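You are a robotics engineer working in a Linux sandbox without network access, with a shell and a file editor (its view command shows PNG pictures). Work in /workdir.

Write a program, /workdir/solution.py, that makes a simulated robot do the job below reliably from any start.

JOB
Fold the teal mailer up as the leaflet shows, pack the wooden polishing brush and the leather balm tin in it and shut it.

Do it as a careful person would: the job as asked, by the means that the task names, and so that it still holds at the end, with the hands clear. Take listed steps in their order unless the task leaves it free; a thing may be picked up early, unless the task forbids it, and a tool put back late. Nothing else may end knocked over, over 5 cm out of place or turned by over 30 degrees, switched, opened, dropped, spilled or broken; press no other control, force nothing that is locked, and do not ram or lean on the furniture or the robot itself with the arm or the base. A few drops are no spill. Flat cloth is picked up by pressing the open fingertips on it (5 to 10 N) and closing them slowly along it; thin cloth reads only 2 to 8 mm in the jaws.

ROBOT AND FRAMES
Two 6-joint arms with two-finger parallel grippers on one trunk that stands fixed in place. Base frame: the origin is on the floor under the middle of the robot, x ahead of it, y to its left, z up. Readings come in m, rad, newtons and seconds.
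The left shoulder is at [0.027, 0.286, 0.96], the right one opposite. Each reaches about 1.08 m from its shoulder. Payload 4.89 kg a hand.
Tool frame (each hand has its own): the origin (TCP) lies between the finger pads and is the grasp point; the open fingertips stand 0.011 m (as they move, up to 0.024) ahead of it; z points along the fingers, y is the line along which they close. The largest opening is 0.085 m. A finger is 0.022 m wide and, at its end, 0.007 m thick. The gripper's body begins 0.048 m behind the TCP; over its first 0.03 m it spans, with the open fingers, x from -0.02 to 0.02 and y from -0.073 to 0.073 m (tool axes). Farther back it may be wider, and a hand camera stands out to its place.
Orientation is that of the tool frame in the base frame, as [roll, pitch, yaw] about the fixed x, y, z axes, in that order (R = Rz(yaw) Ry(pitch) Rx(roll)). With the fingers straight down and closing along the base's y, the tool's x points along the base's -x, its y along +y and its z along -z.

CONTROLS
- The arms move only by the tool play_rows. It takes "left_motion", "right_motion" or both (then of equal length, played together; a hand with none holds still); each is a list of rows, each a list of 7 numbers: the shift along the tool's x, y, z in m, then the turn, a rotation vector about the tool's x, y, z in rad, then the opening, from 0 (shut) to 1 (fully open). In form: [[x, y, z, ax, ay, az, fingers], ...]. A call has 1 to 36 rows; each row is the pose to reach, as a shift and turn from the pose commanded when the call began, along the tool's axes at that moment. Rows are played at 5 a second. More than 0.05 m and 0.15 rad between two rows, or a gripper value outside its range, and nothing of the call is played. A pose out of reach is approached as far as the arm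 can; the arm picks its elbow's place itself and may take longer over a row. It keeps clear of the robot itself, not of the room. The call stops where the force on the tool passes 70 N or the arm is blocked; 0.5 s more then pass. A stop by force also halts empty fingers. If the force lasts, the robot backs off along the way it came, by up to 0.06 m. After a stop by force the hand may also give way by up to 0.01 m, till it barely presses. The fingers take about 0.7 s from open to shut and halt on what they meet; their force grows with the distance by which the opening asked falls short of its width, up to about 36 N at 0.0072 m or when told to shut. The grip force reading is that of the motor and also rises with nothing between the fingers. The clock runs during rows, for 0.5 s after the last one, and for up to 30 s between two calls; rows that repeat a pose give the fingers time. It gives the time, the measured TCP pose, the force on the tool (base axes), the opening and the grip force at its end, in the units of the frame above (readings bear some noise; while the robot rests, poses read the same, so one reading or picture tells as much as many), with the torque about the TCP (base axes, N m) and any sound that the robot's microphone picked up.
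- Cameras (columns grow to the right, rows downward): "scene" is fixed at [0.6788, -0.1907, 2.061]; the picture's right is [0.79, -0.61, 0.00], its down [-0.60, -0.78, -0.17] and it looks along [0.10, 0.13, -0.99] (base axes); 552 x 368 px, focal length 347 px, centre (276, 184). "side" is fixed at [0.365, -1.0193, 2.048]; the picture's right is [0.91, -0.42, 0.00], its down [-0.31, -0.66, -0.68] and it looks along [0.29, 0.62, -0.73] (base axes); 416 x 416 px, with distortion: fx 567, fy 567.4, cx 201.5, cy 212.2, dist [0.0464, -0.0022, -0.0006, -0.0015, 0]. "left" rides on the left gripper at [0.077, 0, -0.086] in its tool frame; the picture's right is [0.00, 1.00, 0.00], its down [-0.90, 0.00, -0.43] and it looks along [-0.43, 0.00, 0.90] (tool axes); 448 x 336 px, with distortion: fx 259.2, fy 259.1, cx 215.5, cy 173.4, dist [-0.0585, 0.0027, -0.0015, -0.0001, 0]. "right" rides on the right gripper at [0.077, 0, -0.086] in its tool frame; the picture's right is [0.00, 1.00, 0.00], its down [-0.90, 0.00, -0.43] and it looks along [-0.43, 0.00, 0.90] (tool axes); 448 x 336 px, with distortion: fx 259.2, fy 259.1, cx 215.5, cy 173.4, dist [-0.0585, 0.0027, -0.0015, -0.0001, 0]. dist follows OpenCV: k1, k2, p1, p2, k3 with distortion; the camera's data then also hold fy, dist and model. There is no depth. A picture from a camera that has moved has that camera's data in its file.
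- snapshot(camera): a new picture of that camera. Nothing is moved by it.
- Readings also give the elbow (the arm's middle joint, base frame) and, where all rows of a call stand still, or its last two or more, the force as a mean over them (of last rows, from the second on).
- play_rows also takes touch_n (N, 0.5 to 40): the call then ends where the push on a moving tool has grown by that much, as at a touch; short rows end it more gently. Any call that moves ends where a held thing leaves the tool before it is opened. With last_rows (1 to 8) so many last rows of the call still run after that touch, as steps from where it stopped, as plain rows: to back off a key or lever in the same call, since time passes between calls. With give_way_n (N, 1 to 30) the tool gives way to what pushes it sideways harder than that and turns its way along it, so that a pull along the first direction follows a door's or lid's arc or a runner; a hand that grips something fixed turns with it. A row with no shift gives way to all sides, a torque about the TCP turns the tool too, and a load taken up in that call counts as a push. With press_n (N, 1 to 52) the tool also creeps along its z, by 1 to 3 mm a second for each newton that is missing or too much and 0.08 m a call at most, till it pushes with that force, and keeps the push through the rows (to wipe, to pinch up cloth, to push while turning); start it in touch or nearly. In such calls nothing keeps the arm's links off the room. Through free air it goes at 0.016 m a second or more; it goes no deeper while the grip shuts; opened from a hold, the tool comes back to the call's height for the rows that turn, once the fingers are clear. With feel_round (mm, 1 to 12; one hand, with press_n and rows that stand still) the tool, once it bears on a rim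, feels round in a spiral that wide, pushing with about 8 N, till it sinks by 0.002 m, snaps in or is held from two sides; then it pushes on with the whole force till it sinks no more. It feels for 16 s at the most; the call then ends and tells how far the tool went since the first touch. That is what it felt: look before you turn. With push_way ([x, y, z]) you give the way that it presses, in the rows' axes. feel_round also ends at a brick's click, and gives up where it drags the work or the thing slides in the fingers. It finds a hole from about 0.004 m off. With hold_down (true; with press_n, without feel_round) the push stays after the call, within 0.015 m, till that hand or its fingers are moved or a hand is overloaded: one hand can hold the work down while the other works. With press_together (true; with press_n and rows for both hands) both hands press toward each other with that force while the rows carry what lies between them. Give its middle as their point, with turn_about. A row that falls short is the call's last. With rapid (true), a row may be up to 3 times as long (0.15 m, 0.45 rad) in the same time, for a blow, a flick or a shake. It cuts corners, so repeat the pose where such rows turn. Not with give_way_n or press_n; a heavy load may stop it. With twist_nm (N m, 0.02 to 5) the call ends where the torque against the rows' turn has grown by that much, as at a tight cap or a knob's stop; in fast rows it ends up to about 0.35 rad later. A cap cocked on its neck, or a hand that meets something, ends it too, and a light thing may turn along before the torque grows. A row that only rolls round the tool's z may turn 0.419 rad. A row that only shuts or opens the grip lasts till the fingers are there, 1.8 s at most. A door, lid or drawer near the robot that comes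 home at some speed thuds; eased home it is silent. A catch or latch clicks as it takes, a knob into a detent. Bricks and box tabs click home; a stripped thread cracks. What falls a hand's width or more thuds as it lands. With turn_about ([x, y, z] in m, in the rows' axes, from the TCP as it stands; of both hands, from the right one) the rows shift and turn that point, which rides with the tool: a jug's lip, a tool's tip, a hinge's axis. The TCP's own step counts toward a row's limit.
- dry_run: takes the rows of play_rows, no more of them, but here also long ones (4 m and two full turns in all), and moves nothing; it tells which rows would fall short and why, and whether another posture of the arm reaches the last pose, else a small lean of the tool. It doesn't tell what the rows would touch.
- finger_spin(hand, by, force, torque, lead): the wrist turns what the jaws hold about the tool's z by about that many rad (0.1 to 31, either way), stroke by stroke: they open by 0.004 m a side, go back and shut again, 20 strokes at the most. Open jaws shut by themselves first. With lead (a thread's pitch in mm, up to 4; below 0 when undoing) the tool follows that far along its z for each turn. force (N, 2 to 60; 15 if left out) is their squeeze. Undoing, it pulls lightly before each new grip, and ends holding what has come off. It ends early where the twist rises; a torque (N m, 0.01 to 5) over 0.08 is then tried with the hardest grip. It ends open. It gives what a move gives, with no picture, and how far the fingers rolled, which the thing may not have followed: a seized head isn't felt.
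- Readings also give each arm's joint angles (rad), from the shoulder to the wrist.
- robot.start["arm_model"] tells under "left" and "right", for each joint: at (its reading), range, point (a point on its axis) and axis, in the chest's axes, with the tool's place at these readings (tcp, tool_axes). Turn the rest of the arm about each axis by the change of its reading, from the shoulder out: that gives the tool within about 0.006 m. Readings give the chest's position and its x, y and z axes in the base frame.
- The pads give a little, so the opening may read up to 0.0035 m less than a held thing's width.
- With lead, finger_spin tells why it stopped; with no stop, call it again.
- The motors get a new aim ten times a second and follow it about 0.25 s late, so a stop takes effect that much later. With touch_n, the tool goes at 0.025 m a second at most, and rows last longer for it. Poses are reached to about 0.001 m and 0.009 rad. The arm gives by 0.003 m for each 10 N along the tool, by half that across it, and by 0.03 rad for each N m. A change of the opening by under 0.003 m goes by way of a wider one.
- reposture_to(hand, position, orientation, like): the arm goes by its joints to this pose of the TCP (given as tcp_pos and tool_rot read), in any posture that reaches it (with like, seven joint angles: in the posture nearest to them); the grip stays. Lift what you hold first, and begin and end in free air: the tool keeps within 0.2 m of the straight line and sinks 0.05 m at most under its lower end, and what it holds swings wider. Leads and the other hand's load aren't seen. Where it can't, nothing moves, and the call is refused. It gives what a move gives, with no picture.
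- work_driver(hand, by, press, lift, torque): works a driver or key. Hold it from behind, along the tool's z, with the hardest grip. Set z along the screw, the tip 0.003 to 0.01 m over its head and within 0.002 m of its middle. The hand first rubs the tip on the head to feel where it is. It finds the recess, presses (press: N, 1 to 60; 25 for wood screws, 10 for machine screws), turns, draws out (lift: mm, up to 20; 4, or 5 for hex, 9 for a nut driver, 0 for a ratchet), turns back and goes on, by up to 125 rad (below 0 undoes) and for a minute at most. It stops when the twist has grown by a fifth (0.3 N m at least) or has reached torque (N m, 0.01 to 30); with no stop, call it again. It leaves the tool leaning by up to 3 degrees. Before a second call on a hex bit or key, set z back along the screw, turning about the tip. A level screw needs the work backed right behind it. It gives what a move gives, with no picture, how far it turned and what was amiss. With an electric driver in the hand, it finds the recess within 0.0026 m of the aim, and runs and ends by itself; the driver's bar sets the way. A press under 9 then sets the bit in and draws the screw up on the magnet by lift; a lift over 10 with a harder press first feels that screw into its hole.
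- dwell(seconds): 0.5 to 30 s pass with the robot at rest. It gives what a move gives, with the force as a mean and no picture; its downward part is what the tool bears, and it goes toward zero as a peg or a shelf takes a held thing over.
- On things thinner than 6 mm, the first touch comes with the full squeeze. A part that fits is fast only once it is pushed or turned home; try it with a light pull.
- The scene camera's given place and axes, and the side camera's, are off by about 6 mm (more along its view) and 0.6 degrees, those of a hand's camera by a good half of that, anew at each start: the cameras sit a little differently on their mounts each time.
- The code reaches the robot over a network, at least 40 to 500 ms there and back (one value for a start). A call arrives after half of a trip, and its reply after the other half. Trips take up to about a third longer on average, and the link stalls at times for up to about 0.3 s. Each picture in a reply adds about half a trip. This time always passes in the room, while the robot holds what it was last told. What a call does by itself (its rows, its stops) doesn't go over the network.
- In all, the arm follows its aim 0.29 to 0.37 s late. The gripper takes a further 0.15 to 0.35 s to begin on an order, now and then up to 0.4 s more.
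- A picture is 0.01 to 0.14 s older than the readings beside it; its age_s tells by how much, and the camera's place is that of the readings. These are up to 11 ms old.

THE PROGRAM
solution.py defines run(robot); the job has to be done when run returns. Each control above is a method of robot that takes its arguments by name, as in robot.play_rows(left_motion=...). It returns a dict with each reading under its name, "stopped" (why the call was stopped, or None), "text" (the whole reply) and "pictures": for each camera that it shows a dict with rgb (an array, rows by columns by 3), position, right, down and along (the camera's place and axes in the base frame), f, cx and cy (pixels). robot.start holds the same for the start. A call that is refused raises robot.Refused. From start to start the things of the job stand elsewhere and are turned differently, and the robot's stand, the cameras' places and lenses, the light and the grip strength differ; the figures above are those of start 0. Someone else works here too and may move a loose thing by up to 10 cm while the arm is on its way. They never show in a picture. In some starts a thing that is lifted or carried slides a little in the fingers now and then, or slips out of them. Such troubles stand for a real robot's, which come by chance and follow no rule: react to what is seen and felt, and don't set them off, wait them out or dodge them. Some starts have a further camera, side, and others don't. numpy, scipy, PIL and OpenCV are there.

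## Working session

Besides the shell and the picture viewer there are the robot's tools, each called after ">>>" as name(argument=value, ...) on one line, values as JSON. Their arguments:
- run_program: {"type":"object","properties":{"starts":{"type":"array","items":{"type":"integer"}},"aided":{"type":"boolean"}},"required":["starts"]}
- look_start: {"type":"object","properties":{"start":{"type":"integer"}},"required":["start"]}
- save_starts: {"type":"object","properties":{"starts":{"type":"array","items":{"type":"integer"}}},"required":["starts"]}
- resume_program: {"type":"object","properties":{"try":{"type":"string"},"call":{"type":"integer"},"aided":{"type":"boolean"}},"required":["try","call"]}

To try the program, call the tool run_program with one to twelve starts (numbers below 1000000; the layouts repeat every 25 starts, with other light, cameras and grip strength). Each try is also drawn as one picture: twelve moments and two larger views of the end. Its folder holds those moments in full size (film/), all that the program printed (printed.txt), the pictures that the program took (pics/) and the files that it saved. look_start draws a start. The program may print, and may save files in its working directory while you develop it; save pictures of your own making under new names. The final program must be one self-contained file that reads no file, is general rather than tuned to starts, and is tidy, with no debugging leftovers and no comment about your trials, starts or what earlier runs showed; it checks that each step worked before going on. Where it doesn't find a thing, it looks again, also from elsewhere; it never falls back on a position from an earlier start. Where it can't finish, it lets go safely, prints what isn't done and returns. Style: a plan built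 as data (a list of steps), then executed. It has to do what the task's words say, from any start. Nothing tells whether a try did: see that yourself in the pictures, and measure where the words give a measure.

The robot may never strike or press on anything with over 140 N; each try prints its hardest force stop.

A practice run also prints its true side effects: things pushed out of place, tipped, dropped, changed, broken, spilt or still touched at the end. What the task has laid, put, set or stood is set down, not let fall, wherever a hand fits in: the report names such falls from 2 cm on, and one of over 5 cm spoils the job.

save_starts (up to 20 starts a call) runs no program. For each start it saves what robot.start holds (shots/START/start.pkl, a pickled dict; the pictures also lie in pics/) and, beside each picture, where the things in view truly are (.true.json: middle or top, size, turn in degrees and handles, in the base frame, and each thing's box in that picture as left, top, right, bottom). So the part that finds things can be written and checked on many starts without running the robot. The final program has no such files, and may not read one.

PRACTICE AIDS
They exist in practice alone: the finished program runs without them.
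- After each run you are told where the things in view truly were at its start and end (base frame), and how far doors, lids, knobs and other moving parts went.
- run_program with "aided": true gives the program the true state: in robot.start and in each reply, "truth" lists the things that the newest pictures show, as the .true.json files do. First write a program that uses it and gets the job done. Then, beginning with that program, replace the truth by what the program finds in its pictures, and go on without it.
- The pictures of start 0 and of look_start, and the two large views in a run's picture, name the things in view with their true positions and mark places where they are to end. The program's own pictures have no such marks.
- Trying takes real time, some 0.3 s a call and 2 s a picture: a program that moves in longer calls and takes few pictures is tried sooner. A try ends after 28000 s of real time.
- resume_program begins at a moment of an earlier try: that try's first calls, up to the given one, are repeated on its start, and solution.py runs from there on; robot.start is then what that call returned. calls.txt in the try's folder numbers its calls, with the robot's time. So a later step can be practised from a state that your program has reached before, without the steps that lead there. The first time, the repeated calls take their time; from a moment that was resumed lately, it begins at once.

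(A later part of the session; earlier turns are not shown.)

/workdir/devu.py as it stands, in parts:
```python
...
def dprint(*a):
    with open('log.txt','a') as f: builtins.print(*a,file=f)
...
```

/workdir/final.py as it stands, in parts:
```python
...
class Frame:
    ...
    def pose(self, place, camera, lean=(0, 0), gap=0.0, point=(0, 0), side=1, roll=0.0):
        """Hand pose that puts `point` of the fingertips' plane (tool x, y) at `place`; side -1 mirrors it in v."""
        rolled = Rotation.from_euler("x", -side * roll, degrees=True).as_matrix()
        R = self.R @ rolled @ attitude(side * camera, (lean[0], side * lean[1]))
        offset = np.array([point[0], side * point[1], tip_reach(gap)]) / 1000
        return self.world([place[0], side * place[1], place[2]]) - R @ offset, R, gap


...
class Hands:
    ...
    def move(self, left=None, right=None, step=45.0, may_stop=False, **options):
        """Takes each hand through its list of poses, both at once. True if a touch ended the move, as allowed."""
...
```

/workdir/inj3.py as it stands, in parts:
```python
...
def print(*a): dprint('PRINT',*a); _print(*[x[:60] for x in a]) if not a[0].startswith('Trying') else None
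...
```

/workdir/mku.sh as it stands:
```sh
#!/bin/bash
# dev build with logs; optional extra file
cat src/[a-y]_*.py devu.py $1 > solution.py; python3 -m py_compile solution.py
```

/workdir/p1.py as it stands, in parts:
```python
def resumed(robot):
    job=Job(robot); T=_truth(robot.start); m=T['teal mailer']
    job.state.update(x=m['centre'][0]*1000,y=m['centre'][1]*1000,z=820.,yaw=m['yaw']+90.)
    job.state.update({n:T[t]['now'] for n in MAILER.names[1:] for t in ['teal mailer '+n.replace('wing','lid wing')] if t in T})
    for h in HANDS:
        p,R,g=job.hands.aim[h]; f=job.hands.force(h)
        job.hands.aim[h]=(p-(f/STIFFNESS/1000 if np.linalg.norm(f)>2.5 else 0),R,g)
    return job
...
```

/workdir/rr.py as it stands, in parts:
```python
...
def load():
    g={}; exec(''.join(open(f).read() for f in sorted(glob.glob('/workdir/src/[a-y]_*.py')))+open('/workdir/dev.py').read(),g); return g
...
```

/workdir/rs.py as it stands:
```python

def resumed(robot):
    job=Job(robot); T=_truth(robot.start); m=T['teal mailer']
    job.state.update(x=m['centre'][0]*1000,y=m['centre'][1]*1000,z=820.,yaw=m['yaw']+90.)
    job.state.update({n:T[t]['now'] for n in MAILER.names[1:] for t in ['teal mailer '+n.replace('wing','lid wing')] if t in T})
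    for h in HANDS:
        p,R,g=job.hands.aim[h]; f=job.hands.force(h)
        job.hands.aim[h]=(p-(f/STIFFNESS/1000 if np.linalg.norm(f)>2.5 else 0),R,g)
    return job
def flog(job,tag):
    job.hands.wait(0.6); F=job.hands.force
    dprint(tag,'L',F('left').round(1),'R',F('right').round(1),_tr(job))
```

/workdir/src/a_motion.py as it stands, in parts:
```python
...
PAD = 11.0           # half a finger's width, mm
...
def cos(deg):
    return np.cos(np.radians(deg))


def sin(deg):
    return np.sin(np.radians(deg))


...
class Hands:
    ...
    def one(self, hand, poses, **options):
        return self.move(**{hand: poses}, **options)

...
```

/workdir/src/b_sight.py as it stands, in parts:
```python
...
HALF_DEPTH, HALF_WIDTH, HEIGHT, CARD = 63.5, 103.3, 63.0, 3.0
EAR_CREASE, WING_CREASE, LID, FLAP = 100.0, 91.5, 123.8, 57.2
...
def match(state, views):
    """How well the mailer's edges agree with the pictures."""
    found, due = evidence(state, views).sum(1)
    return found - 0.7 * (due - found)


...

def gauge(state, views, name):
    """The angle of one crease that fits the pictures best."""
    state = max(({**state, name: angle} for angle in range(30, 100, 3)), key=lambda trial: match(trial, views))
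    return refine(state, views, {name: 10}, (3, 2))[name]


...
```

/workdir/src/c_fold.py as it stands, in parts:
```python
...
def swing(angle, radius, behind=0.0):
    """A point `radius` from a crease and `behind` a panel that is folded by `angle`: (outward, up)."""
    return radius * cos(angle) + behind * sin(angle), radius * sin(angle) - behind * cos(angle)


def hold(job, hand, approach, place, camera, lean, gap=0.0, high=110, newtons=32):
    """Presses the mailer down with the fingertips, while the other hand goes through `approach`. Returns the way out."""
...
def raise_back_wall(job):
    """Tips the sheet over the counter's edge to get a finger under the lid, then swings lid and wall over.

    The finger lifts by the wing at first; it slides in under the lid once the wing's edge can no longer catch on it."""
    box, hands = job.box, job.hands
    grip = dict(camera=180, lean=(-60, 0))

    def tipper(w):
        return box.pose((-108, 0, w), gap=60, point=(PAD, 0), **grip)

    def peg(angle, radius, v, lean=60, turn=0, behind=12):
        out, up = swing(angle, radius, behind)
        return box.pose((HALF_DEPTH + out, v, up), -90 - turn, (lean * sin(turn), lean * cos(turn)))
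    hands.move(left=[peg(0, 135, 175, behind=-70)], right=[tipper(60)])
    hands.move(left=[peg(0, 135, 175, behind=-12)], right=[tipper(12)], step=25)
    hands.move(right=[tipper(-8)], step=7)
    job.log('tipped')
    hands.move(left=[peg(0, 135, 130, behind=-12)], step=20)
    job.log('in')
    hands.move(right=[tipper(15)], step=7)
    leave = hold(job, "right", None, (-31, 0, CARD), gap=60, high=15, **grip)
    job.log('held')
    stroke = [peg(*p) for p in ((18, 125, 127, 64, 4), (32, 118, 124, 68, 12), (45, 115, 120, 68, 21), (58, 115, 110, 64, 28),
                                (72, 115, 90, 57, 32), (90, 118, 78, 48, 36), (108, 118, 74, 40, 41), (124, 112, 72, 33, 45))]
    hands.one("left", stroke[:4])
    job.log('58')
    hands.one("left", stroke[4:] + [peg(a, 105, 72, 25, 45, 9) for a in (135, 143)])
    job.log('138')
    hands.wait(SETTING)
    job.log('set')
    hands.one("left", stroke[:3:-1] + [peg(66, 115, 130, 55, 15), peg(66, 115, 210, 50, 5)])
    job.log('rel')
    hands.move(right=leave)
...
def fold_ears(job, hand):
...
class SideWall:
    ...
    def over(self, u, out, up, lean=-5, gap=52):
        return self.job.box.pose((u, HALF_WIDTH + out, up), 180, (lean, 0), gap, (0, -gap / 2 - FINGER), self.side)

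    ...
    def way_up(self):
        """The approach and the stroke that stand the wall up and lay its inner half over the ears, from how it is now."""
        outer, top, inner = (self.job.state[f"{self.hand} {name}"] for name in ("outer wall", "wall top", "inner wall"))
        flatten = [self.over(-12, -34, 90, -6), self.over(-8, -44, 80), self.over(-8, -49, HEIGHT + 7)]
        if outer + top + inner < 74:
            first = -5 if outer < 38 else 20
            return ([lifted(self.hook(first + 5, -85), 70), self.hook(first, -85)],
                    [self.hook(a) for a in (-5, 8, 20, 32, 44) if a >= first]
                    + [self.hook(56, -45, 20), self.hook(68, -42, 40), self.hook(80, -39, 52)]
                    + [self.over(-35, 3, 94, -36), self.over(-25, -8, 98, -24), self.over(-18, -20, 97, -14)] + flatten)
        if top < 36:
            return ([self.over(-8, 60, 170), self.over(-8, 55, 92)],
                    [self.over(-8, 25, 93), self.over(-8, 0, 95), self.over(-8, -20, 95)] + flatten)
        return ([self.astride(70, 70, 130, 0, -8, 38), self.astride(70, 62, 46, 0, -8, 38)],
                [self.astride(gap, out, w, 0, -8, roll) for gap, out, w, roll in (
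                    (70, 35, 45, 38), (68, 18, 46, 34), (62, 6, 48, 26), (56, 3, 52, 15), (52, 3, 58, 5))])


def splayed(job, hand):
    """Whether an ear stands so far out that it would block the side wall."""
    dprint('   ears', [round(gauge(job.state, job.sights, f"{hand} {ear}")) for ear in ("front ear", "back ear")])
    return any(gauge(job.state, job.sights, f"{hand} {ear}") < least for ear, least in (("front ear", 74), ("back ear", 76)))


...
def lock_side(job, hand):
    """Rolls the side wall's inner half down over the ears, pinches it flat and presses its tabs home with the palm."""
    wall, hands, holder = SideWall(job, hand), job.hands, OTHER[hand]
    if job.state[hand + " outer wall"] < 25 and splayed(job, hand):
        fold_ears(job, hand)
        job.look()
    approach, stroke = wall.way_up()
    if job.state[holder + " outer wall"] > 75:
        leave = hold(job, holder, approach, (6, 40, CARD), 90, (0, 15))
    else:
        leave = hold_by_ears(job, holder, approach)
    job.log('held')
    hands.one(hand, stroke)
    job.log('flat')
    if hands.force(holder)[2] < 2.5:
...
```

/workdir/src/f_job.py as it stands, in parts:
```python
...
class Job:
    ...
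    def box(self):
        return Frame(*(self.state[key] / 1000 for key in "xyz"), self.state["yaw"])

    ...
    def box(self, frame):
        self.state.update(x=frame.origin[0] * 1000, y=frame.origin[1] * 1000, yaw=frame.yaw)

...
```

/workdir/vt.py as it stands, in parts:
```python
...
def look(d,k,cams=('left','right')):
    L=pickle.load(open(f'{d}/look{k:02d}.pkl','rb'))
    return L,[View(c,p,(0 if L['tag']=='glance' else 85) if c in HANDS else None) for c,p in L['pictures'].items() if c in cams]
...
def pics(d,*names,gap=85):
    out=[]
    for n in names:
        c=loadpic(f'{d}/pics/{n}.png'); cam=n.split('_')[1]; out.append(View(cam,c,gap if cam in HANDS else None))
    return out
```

```bash
cd /workdir && cat runs/053_start139/log.txt | cut -c1-170
```

```text
9 45 t=55 L [2, 2, -2] R [-1, -2, 32] l[0, 2, 1] r[0, -1, 14] w 0 62  TRUE [0, 0, 1],0 B=30 L=8 lw=44
9 58 t=56 L [1, 3, -2] R [-1, -2, 32] r[0, -1, 14] w 0 62  TRUE [0, 0, 1],0 B=40 L=8 lw=60
9 72 t=58 L [0, -1, 0] R [0, 0, 32] r[0, -1, 14] w 0 62  TRUE [0, 0, 1],0 B=10 L=-2 lw=42
back t=60 L [-2, -2, 4] R [0, 0, 31] l[-1, -3, 1] r[0, -1, 14] w 0 62  TRUE [0, 0, 1],0 L=-2
-7 18 t=61 L [0, 0, 1] R [0, -1, 31] r[0, -1, 14] w 0 62  TRUE [0, 0, 1],0 B=4 L=-2 lw=14
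-7 32 t=63 L [0, 1, 1] R [0, 0, 31] r[0, -1, 14] w 0 62  TRUE [0, 0, 1],0 B=8 L=-2 lw=17
-7 45 t=64 L [-1, 0, 0] R [1, -1, 31] r[0, -1, 14] w 0 62  TRUE [0, 0, 1],0 B=8 L=-2 lw=17
-7 58 t=65 L [0, 1, 0] R [0, -2, 32] r[0, -1, 14] w 0 62  TRUE [0, 0, 1],0 B=8 L=-2 lw=17
-7 72 t=66 L [1, 0, 0] R [1, -2, 31] r[0, -1, 14] w 0 62  TRUE [0, 0, 1],0 B=8 L=-2 lw=17
-7 90 t=68 L [-2, 0, 0] R [-1, -1, 32] r[0, -1, 14] w 0 62  TRUE [0, 0, 1],0 B=8 L=-2 lw=17
back t=71 L [-1, 0, 0] R [0, -1, 32] r[0, -1, 14] w 0 62  TRUE [0, 0, 1],0 B=2 L=-2
```

```bash
cd /workdir && cat rs.py > p1.py; cat >> p1.py <<'EOF'
NEW=((18,125,107,64,5),(32,118,106,68,13),(45,115,104,68,22),(58,115,101,63,30),(72,115,90,56,34),(90,118,78,48,37))
def run(robot):
    job=resumed(robot); box,hands=job.box,job.hands
    grip = dict(camera=180, lean=(-60, 0))
    def tipper(w):
        return box.pose((-108, 0, w), gap=60, point=(PAD, 0), **grip)
    def peg(angle, radius, v, lean=60, turn=0, behind=12):
        out, up = swing(angle, radius, behind)
        return box.pose((HALF_DEPTH + out, v+DV, up), -90 - turn, (lean * sin(turn), lean * cos(turn)))
    hands.move(left=[peg(0,135,175,behind=-12)],right=[tipper(-13)], step=7)
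    job.log('tipped')
    hands.move(left=[peg(0, 135, 108, behind=-12)], step=20)
    job.log('in')
    hands.move(right=[tipper(15)], step=7)
    job.log('untipped')
    leave = hold(job, "right", None, (-31, 0, CARD), gap=60, high=15, **grip)
    job.log('held')
    if DV>0:
        hands.one('left',[peg(*p) for p in NEW[:3]]); job.log(f'45')
        hands.one('left',[peg(*p) for p in NEW[3:4]]); job.log(f'58')
        hands.one('left',[peg(*p) for p in NEW[4:5]]); job.log(f'72')
    else:
        for p in NEW:
            hands.one('left',[peg(*p)]); job.log(f'{p[0]}')
DV=9
EOF
./mku.sh p1.py
```

```text
(no output)
```

>>> resume_program(try="043_start139", call=29, aided=true)

```text
start 139: the program ran to its end; ended at 58 s after 8 calls; force stops 0; side effects: care box is still touched; care box left dust is still touched; picture: runs/054_start139/film.png
truly, at the start (base frame, m): teal mailer middle [0.735, -0.012, 0.821], turned -62.0 degrees; wooden polishing brush middle [0.828, -0.391, 0.834], turned -126.0 degrees; teal mailer inside top [0.739, -0.011, 0.823], turned -62.0 degrees; leather balm tin middle [0.774, 0.295, 0.832], turned -51.0 degrees; teal mailer left inner wall middle [0.638, 0.167, 0.821], turned to 0.0 degrees (shut 90.0, open 0.0); teal mailer right front ear middle [0.714, -0.17, 0.821], turned to -0.0 degrees (shut 90.0, open 0.0); teal mailer left wall top middle [0.655, 0.137, 0.821], turned to 0.0 degrees (shut 90.0, open 0.0); teal mailer left front ear middle [0.591, 0.056, 0.821], turned to -0.0 degrees (shut 90.0, open 0.0); teal mailer left outer wall middle [0.671, 0.106, 0.821], turned to 0.0 degrees (shut 90.0, open 0.0); teal mailer right inner wall middle [0.833, -0.192, 0.821], turned to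 0.0 degrees (shut 90.0, open 0.0); teal mailer right wall top middle [0.816, -0.162, 0.821], turned to 0.0 degrees (shut 90.0, open 0.0); teal mailer front wall middle [0.652, -0.058, 0.821], turned to 0.0 degrees (shut 90.0, open 0.0); teal mailer right outer wall middle [0.8, -0.131, 0.821], turned to 0.0 degrees (shut 90.0, open 0.0); teal mailer left back ear middle [0.757, 0.146, 0.821], turned to 0.0 degrees (shut 90.0, open 0.0); yellow polishing cloth middle [0.741, -0.625, 0.842]; teal mailer right back ear middle [0.88, -0.081, 0.821], turned to 0.0 degrees (shut 90.0, open 0.0)
truly, at the end (base frame, m): teal mailer middle [0.657, -0.035, 0.821], turned -90.0 degrees; wooden polishing brush middle [0.828, -0.391, 0.834], turned -126.0 degrees; teal mailer inside top [0.661, -0.035, 0.823], turned -90.0 degrees; leather balm tin middle [0.774, 0.295, 0.832], turned -51.0 degrees; teal mailer left lid wing middle [0.761, 0.079, 0.942], turned to 8.6 degrees (shut 90.0, open 0.0); teal mailer front wall middle [0.562, -0.035, 0.821], turned to -1.5 degrees (shut 90.0, open 0.0); teal mailer left back ear middle [0.734, 0.093, 0.849], turned to 0.0 degrees (shut 90.0, open 0.0); teal mailer lid middle [0.763, -0.036, 0.939], turned to 8.1 degrees (shut 90.0, open 0.0); teal mailer back wall middle [0.734, -0.036, 0.851], turned to 66.4 degrees (shut 90.0, open 0.0); teal mailer left front ear middle [0.564, 0.094, 0.821], turned to -0.4 degrees (shut 90.0, open 0.0); teal mailer right front ear middle [0.562, -0.163, 0.821], turned to 0.0 degrees (shut 90.0, open 0.0); teal mailer left outer wall middle [0.658, 0.1, 0.822], turned to 0.0 degrees (shut 90.0, open 0.0); teal mailer right outer wall middle [0.656, -0.17, 0.822], turned to 0.4 degrees (shut 90.0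, open 0.0); teal mailer tuck flap middle [0.787, -0.036, 1.026], turned to -0.0 degrees (shut 90.0, open 0.0); teal mailer left wall top middle [0.658, 0.135, 0.822], turned to -0.0 degrees (shut 90.0, open 0.0); teal mailer right wall top middle [0.656, -0.205, 0.822], turned to 0.1 degrees (shut 90.0, open 0.0)
truly, parts that move: teal mailer left inner wall turns from 90 (shut) to 0 (open) degrees: 0 at the start, 0 to 0 on the way, -0 at the end; teal mailer right front ear turns from 90 (shut) to 0 (open) degrees: -0 at the start, -0 to -0 on the way, 0 at the end; teal mailer left wall top turns from 90 (shut) to 0 (open) degrees: 0 at the start, 0 to 0 on the way, -0 at the end; teal mailer left front ear turns from 90 (shut) to 0 (open) degrees: -0 at the start, -0.4 to -0 on the way, -0.4 at the end; teal mailer left outer wall turns from 90 (shut) to 0 (open) degrees: 0 at the start, -0.1 to 0 on the way, 0 at the end; teal mailer right inner wall turns from 90 (shut) to 0 (open) degrees: 0 at the start, 0 to 0 on the way, 0 at the end; teal mailer right wall top turns from 90 (shut) to 0 (open) degrees: 0 at the start, 0 to 0.1 on the way, 0.1 at the end; teal mailer front wall turns from 90 (shut) to 0 (open) degrees: 0 at the start, -4.3 to 0 on the way, -1.5 at the end
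```

```bash
cd /workdir && cat runs/054_start139/log.txt | cut -c1-170; sed -i 's/^DV=9/DV=-7/' p1.py; ./mku.sh p1.py
```

```text
tipped t=46 L [0, 0, 0] R [0, -1, 3] w 0 60  TRUE [-4, 0, 18],0 F=-4
in t=48 L [0, 0, 0] R [0, 1, 2] w 0 60  TRUE [-4, 0, 18],0 F=-4
untipped t=50 L [-1, 0, -1] R [1, 0, 0] w 0 60  TRUE [-2, -2, 11],0 lw=2
held t=53 L [0, 0, -2] R [3, 0, 30] r[-1, -1, 14] w 0 61  TRUE [-2, -2, 1],0 B=9 L=5 lw=12
45 t=55 L [2, 1, -1] R [3, 1, 32] r[-1, -1, 14] w 0 62  TRUE [-2, -2, 1],0 B=38 L=8 lw=15
58 t=56 L [2, 1, -1] R [4, 0, 31] r[-1, -1, 14] w 0 62  TRUE [-2, -2, 1],0 B=51 L=8 lw=13
72 t=58 L [2, 2, 0] R [4, -2, 31] r[-1, -1, 14] w 0 62  TRUE [-2, -2, 1],0 B=66 L=8 lw=9
```

>>> resume_program(try="043_start139", call=29, aided=true)

```text
start 139: the program ran to its end; ended at 61 s after 11 calls; force stops 0; side effects: care box is still touched; care box lid is still touched; picture: runs/055_start139/film.png
truly, at the start (base frame, m): teal mailer middle [0.735, -0.012, 0.821], turned -62.0 degrees; wooden polishing brush middle [0.828, -0.391, 0.834], turned -126.0 degrees; teal mailer inside top [0.739, -0.011, 0.823], turned -62.0 degrees; leather balm tin middle [0.774, 0.295, 0.832], turned -51.0 degrees; teal mailer left inner wall middle [0.638, 0.167, 0.821], turned to 0.0 degrees (shut 90.0, open 0.0); teal mailer right front ear middle [0.714, -0.17, 0.821], turned to -0.0 degrees (shut 90.0, open 0.0); teal mailer left wall top middle [0.655, 0.137, 0.821], turned to 0.0 degrees (shut 90.0, open 0.0); teal mailer left front ear middle [0.591, 0.056, 0.821], turned to -0.0 degrees (shut 90.0, open 0.0); teal mailer left outer wall middle [0.671, 0.106, 0.821], turned to 0.0 degrees (shut 90.0, open 0.0); teal mailer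 right inner wall middle [0.833, -0.192, 0.821], turned to 0.0 degrees (shut 90.0, open 0.0); teal mailer right wall top middle [0.816, -0.162, 0.821], turned to 0.0 degrees (shut 90.0, open 0.0); teal mailer front wall middle [0.652, -0.058, 0.821], turned to 0.0 degrees (shut 90.0, open 0.0); teal mailer right outer wall middle [0.8, -0.131, 0.821], turned to 0.0 degrees (shut 90.0, open 0.0); teal mailer left back ear middle [0.757, 0.146, 0.821], turned to 0.0 degrees (shut 90.0, open 0.0); yellow polishing cloth middle [0.741, -0.625, 0.842]; teal mailer right back ear middle [0.88, -0.081, 0.821], turned to 0.0 degrees (shut 90.0, open 0.0)
truly, at the end (base frame, m): teal mailer middle [0.658, -0.033, 0.821], turned -90.0 degrees; wooden polishing brush middle [0.828, -0.391, 0.834], turned -126.0 degrees; teal mailer inside top [0.662, -0.033, 0.823], turned -90.0 degrees; leather balm tin middle [0.774, 0.295, 0.832], turned -51.0 degrees; teal mailer left lid wing middle [0.719, 0.082, 0.948], turned to 12.7 degrees (shut 90.0, open 0.0); teal mailer front wall middle [0.563, -0.033, 0.821], turned to -1.5 degrees (shut 90.0, open 0.0); teal mailer lid middle [0.724, -0.033, 0.947], turned to 6.8 degrees (shut 90.0, open 0.0); teal mailer left back ear middle [0.724, 0.095, 0.852], turned to 0.0 degrees (shut 90.0, open 0.0); teal mailer back wall middle [0.724, -0.033, 0.853], turned to 85.7 degrees (shut 90.0, open 0.0); teal mailer tuck flap middle [0.72, -0.033, 1.037], turned to -0.0 degrees (shut 90.0, open 0.0); teal mailer right front ear middle [0.563, -0.162, 0.821], turned to 0.0 degrees (shut 90.0, open 0.0); teal mailer left front ear middle [0.564, 0.095, 0.821], turned to -0.4 degrees (shut 90.0, open 0.0); teal mailer right outer wall middle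 [0.658, -0.168, 0.822], turned to 0.3 degrees (shut 90.0, open 0.0); teal mailer left outer wall middle [0.658, 0.102, 0.822], turned to 0.0 degrees (shut 90.0, open 0.0); teal mailer right back ear middle [0.724, -0.162, 0.852], turned to 0.0 degrees (shut 90.0, open 0.0); teal mailer right wall top middle [0.658, -0.203, 0.822], turned to 0.1 degrees (shut 90.0, open 0.0)
truly, parts that move: teal mailer left inner wall turns from 90 (shut) to 0 (open) degrees: 0 at the start, 0 to 0 on the way, -0 at the end; teal mailer right front ear turns from 90 (shut) to 0 (open) degrees: -0 at the start, -0 to -0 on the way, 0 at the end; teal mailer left wall top turns from 90 (shut) to 0 (open) degrees: 0 at the start, 0 to 0 on the way, -0 at the end; teal mailer left front ear turns from 90 (shut) to 0 (open) degrees: -0 at the start, -0.4 to -0 on the way, -0.4 at the end; teal mailer left outer wall turns from 90 (shut) to 0 (open) degrees: 0 at the start, 0 to 0 on the way, 0 at the end; teal mailer right inner wall turns from 90 (shut) to 0 (open) degrees: 0 at the start, 0 to 0 on the way, 0 at the end; teal mailer right wall top turns from 90 (shut) to 0 (open) degrees: 0 at the start, 0 to 0.1 on the way, 0.1 at the end; teal mailer front wall turns from 90 (shut) to 0 (open) degrees: 0 at the start, -4.1 to 0 on the way, -1.5 at the end
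```

```bash
cd /workdir && cat runs/055_start139/log.txt | cut -c1-170
```

```text
tipped t=46 L [0, 0, 0] R [0, -1, 3] w 0 60  TRUE [-4, 0, 19],0 F=-4
in t=48 L [0, 0, 0] R [0, 1, 2] w 0 60  TRUE [-4, 0, 18],0 F=-4
untipped t=50 L [0, 0, -1] R [-1, 0, 0] w 0 60  TRUE [-3, 0, 15],0 lw=2
held t=54 L [0, 1, -2] R [1, -1, 32] r[-1, 0, 14] w 0 62  TRUE [-1, 0, 1],0 B=11 L=4 lw=27
18 t=55 L [1, 1, -3] R [1, -1, 34] r[-1, 0, 14] w 0 62  TRUE [-1, 0, 1],0 B=13 L=6 lw=31
32 t=56 L [1, 3, -3] R [1, -1, 33] r[-1, 0, 14] w 0 62  TRUE [-1, 0, 1],0 B=27 L=7 lw=24
45 t=57 L [2, 3, -2] R [2, 0, 34] r[-1, 0, 14] w 0 62  TRUE [-1, 0, 1],0 B=40 L=7 lw=20
58 t=58 L [3, 1, 0] R [2, -1, 33] r[-1, 0, 14] w 0 62  TRUE [-1, 0, 1],0 B=54 L=7 lw=15
72 t=60 L [1, 5, -1] R [2, 0, 34] r[-1, 0, 14] w 0 62  TRUE [-1, 0, 1],0 B=68 L=7 lw=13
90 t=61 L [1, -1, -2] R [3, 0, 32] r[-1, 0, 14] w 0 62  TRUE [-1, 0, 1],0 B=86 L=7 lw=13
```

```bash
cd /workdir && python3 - <<'EOF'
def sub(f,a,b):
    s=open(f).read(); assert s.count(a)==1,(f,a); open(f,'w').write(s.replace(a,b))
c='src/c_fold.py'
sub(c,'''    The finger lifts by the wing at first; it slides in under the lid once the wing's edge can no longer catch on it."""
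    box, hands = job.box, job.hands
    grip = dict(camera=180, lean=(-60, 0))
''','''    A flat wing is in the hand's way at first, so the finger lifts by the wing's root and slides in further later on."""
    box, hands = job.box, job.hands
    grip = dict(camera=180, lean=(-60, 0))
    root = WING_CREASE + (22 if gauge(job.state, job.sights, "left wing", 0) < 28 else -8)
    dprint('   root', root)
''')
sub(c,'''    hands.move(right=[tipper(-8)], step=7)
    job.log('tipped')
    hands.move(left=[peg(0, 135, 130, behind=-12)], step=20)
''','''    hands.move(right=[tipper(-13)], step=7)
    job.log('tipped')
    hands.move(left=[peg(0, 135, root, behind=-12)], step=20)
''')
sub(c,'''    stroke = [peg(*p) for p in ((18, 125, 127, 64, 4), (32, 118, 124, 68, 12), (45, 115, 120, 68, 21), (58, 115, 110, 64, 28),
                                (72, 115, 90, 57, 32), (90, 118, 78, 48, 36), (108, 118, 74, 40, 41), (124, 112, 72, 33, 45))]
''','''    stroke = [peg(angle, radius, min(v, root), lean, turn) for angle, radius, v, lean, turn in (
        (18, 125, 113, 64, 5), (32, 118, 112, 68, 13), (45, 115, 110, 68, 22), (58, 115, 106, 63, 30),
        (72, 115, 94, 56, 34), (90, 118, 80, 48, 37), (108, 118, 74, 40, 41), (124, 112, 72, 33, 45))]
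''')
sub(c,'''            return ([self.over(-8, 60, 170), self.over(-8, 55, 92)],
''','''            return ([self.over(-8, 80, 170), self.over(-8, 76, 92)],
''')
sub(c,'''def splayed(job, hand):
    """Whether an ear stands so far out that it would block the side wall."""
''','''def splayed(job, hand, slack):
    """Whether an ear stands so far out that it would block the side wall, by more than `slack` degrees."""
''')
sub(c,'''    return any(gauge(job.state, job.sights, f"{hand} {ear}") < least for ear, least in (("front ear", 74), ("back ear", 76)))
''','''    return any(gauge(job.state, job.sights, f"{hand} {ear} ear") + slack < least for ear, least in (("front", 74), ("back", 76)))
''')
sub(c,'''    if job.state[hand + " outer wall"] < 25 and splayed(job, hand):
        fold_ears(job, hand)
        job.look()
''','''    for side, slack in ((hand, 0), (holder, 4)):
        if job.state[side + " outer wall"] < 25 and splayed(job, side, slack):
            fold_ears(job, side)
            job.look()
''')
sub('src/b_sight.py','''def gauge(state, views, name):
    """The angle of one crease that fits the pictures best."""
    state = max(({**state, name: angle} for angle in range(30, 100, 3)), key=lambda trial: match(trial, views))
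''','''def gauge(state, views, name, least=30):
    """The angle of one crease that fits the pictures best."""
    state = max(({**state, name: angle} for angle in range(least, 100, 3)), key=lambda trial: match(trial, views))
''')
EOF
cat > t43.py <<'EOF'
from vt import *
import os,re
for d in sorted(glob.glob('runs/052*'))+['runs/043_start136','runs/043_start139']+sorted(glob.glob('runs/039*')):
    ps=sorted(f[-12:-4] for f in glob.glob(d+'/pics/*_left.png')); out=[]
    # pair each saved state with the pictures that fit it best
    for k in (2,3,4):
        if not os.path.exists(f'{d}/state{k:02d}.pkl'): continue
        st=pickle.load(open(f'{d}/state{k:02d}.pkl','rb'))['state']
        if st['back wall']>30: continue
        best=None
        for p in ps[4:11]:
            n=int(p[:3])
            if not os.path.exists(f'{d}/pics/{n+1:03d}_right.png'): continue
            V=pics(d,p,f'{n+1:03d}_right'); a=match(st,V)
            if best is None or a>best[0]: best=a,V
        t=time.time(); out.append((k,round(st['back wall']),round(gauge(st,best[1],'left wing',0)),round(time.time()-t,1)))
    print(d,out)
EOF
python3 t43.py; ls runs/052_start103/state* | wc -l;  grep -n "PRINT\|STOP" runs/052_start103/log.txt | cut -c1-200
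```

```text
runs/052_start100 [(2, 0, 0, 0.5)]
runs/052_start101 [(2, 0, 0, 0.6), (3, 11, 46, 0.5), (4, 14, 46, 0.4)]
runs/052_start103 [(2, 0, 1, 0.4)]
runs/052_start114 [(2, 0, 1, 0.4)]
runs/052_start136 [(2, 0, 1, 0.5)]
runs/052_start139 [(2, 0, 0, 0.4), (3, 9, 45, 0.4), (4, 13, 44, 0.4)]
runs/043_start136 [(2, 0, 0, 0.6)]
runs/043_start139 [(2, 0, 0, 0.6)]
runs/039_start114 [(2, 0, 0, 0.7), (3, 1, 0, 0.5)]
runs/039_start115 [(2, 0, 0, 0.5), (3, 14, 6, 0.6)]
runs/039_start116 [(2, 0, 0, 0.5), (3, 0, -1, 0.5)]
runs/039_start117 [(2, 0, 0, 0.7), (3, 2, 0, 0.6)]
runs/039_start118 [(2, 0, 0, 0.5), (3, 1, 7, 0.5)]
runs/039_start119 [(2, 0, 1, 0.5)]
runs/039_start120 [(2, 0, 0, 0.5)]
runs/039_start121 [(2, 0, 0, 0.6)]
13
15:   STOP stopped in row 2 (right hand): the held thing left the tool; the commanded pose is now the measured one [0. 0. 0.] [-0.  0. -1.]
41:PRINT Trying to lock the left side wall: the mailer slid out from under the other hand; the front wall stands at 69 degrees; the back wall stands at 68 degrees; the left outer wall stands at 50 deg
45:   STOP stopped in row 6 (left hand): the force on the tool changed by as much as was asked; the commanded pose now lies on the row's line, as far along as the tool got [-0.  1.  2.] [-0. -1.  3.]
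46:   STOP stopped in row 5 (left hand): the held thing left the tool; the commanded pose is now the measured one [-1.  0.  4.] [1. 0. 4.]
48:PRINT Trying to lock the left side wall: the inner wall caught on the way down; the left outer wall stands at 50 degrees; the left wall top stands at 38 degrees; the left inner wall stands at 41 de
53:PRINT Trying to lock the left side wall: the mailer slid out from under the other hand; the left outer wall stands at 40 degrees; the left wall top stands at 29 degrees; the left inner wall stands 
57:   STOP stopped in row 3 (left hand): the force on the tool changed by as much as was asked; the commanded pose now lies on the row's line, as far along as the tool got [2. 1. 3.] [ 1. -0.  2.]
59:PRINT Trying to lock the left side wall: the inner wall caught on the way down; the left outer wall stands at 39 degrees; the left wall top stands at 21 degrees; the left inner wall stands at 36 de
63:   STOP stopped in row 2 (left hand): the force on the tool changed by as much as was asked; the commanded pose now lies on the row's line, as far along as the tool got [1. 2. 5.] [-0. -1.  5.]
65:PRINT Trying to lock the left side wall: the inner wall caught on the way down; the front wall stands at 68 degrees; the left outer wall stands at 40 degrees; the left wall top stands at 21 degrees
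66:PRINT Not done: lock the left side wall, lock the right side wall.
```

```bash
cd /workdir && ls && wc -l src/* && cat mku.sh && cat mkfinal.py
```

```text
__pycache__
dev.py
devu.py
e1.py
e2.py
e3.py
e4.py
e5.py
e6.py
e_drag.py
ex1.py
exp1.py
final.py
final_040.py
final_042.py
inj.py
inj2.py
inj3.py
kin.py
lib0.py
mk.sh
mkfinal.py
mku.sh
p1.py
pics
probe.py
rep.py
rr.py
rs.py
runs
shots
solution.py
src
src_old1
src_old2
src_old3
src_old4
src_old5
src_old6
start0
t0.py
t1.py
t10.py
t11.py
t12.py
t13.py
t14.py
t15.py
t16.py
t17.py
t17x.py
t18.py
t19.py
t2.py
t20.py
t21.py
t22.py
t23.py
t24.py
t25.py
t26.py
t27.py
t28.py
t29.py
t2b.py
t3.py
t30.py
t31.py
t32.py
t33.py
t34.py
t35.py
t36.py
t37.py
t38.py
t39.py
t4.py
t40.py
t41.py
t42.py
t43.py
t5.py
t6.py
t7.py
t8.py
t9.py
tools.py
tr.py
v
vt.py
wt.py
  189 src/a_motion.py
  434 src/b_sight.py
  249 src/c_fold.py
  110 src/d_lid.py
  141 src/e_pack.py
  176 src/f_job.py
   79 src/g_plan.py
 1378 total
#!/bin/bash
# dev build with logs; optional extra file
cat src/[a-y]_*.py devu.py $1 > solution.py; python3 -m py_compile solution.py
import glob,re,ast
HEAD='''"""Folds the teal mailer up, packs the polishing brush and the balm tin in it and shuts it.

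PLAN, at the end of the file, lists the steps. Before a step the mailer is slid to where that step needs it; after it a
model of the folded sheet is fitted to the hand cameras' pictures, and the step is repeated if its result does not show.
"""
'''
src=''.join(open(f).read() for f in sorted(glob.glob('src/[a-y]_*.py')))
out=HEAD+''.join(l for l in src.splitlines(True) if not re.search(r'\b(job|self)\.log(_\w+)?\(|dprint\(',l))
tree=ast.parse(out)
open('solution.py','w').write(out); open('final.py','w').write(out)
# lint
loads=[n.id for n in ast.walk(tree) if isinstance(n,ast.Name) and isinstance(n.ctx,ast.Load)]+[n.attr for n in ast.walk(tree) if isinstance(n,ast.Attribute) and isinstance(n.ctx,ast.Load)]
for n in ast.walk(tree):
    if isinstance(n,(ast.FunctionDef,ast.ClassDef)) and n.name not in loads and n.name not in('run','__init__'): print('unused def',n.name)
    if isinstance(n,ast.Attribute) and isinstance(n.ctx,ast.Store) and n.attr not in loads: print('unused attr',n.attr)
    if isinstance(n,ast.FunctionDef):
        L={m.id for m in ast.walk(n) if isinstance(m,ast.Name) and isinstance(m.ctx,ast.Load)}
        S={m.id for m in ast.walk(n) if isinstance(m,ast.Name) and isinstance(m.ctx,ast.Store)}|{a.arg for a in n.args.args}
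        for u in S-L:
            if not u.startswith('_') and u!='self': print('unused local',n.name,u)
for n in tree.body:
    if isinstance(n,ast.Assign):
        for m in ast.walk(n.targets[0]):
            if isinstance(m,ast.Name) and m.id not in loads: print('unused global',m.id)
print(len(out.splitlines()),'lines; longest',max(map(len,out.splitlines())), sum(len(l)>130 for l in out.splitlines()),'over 130')
```

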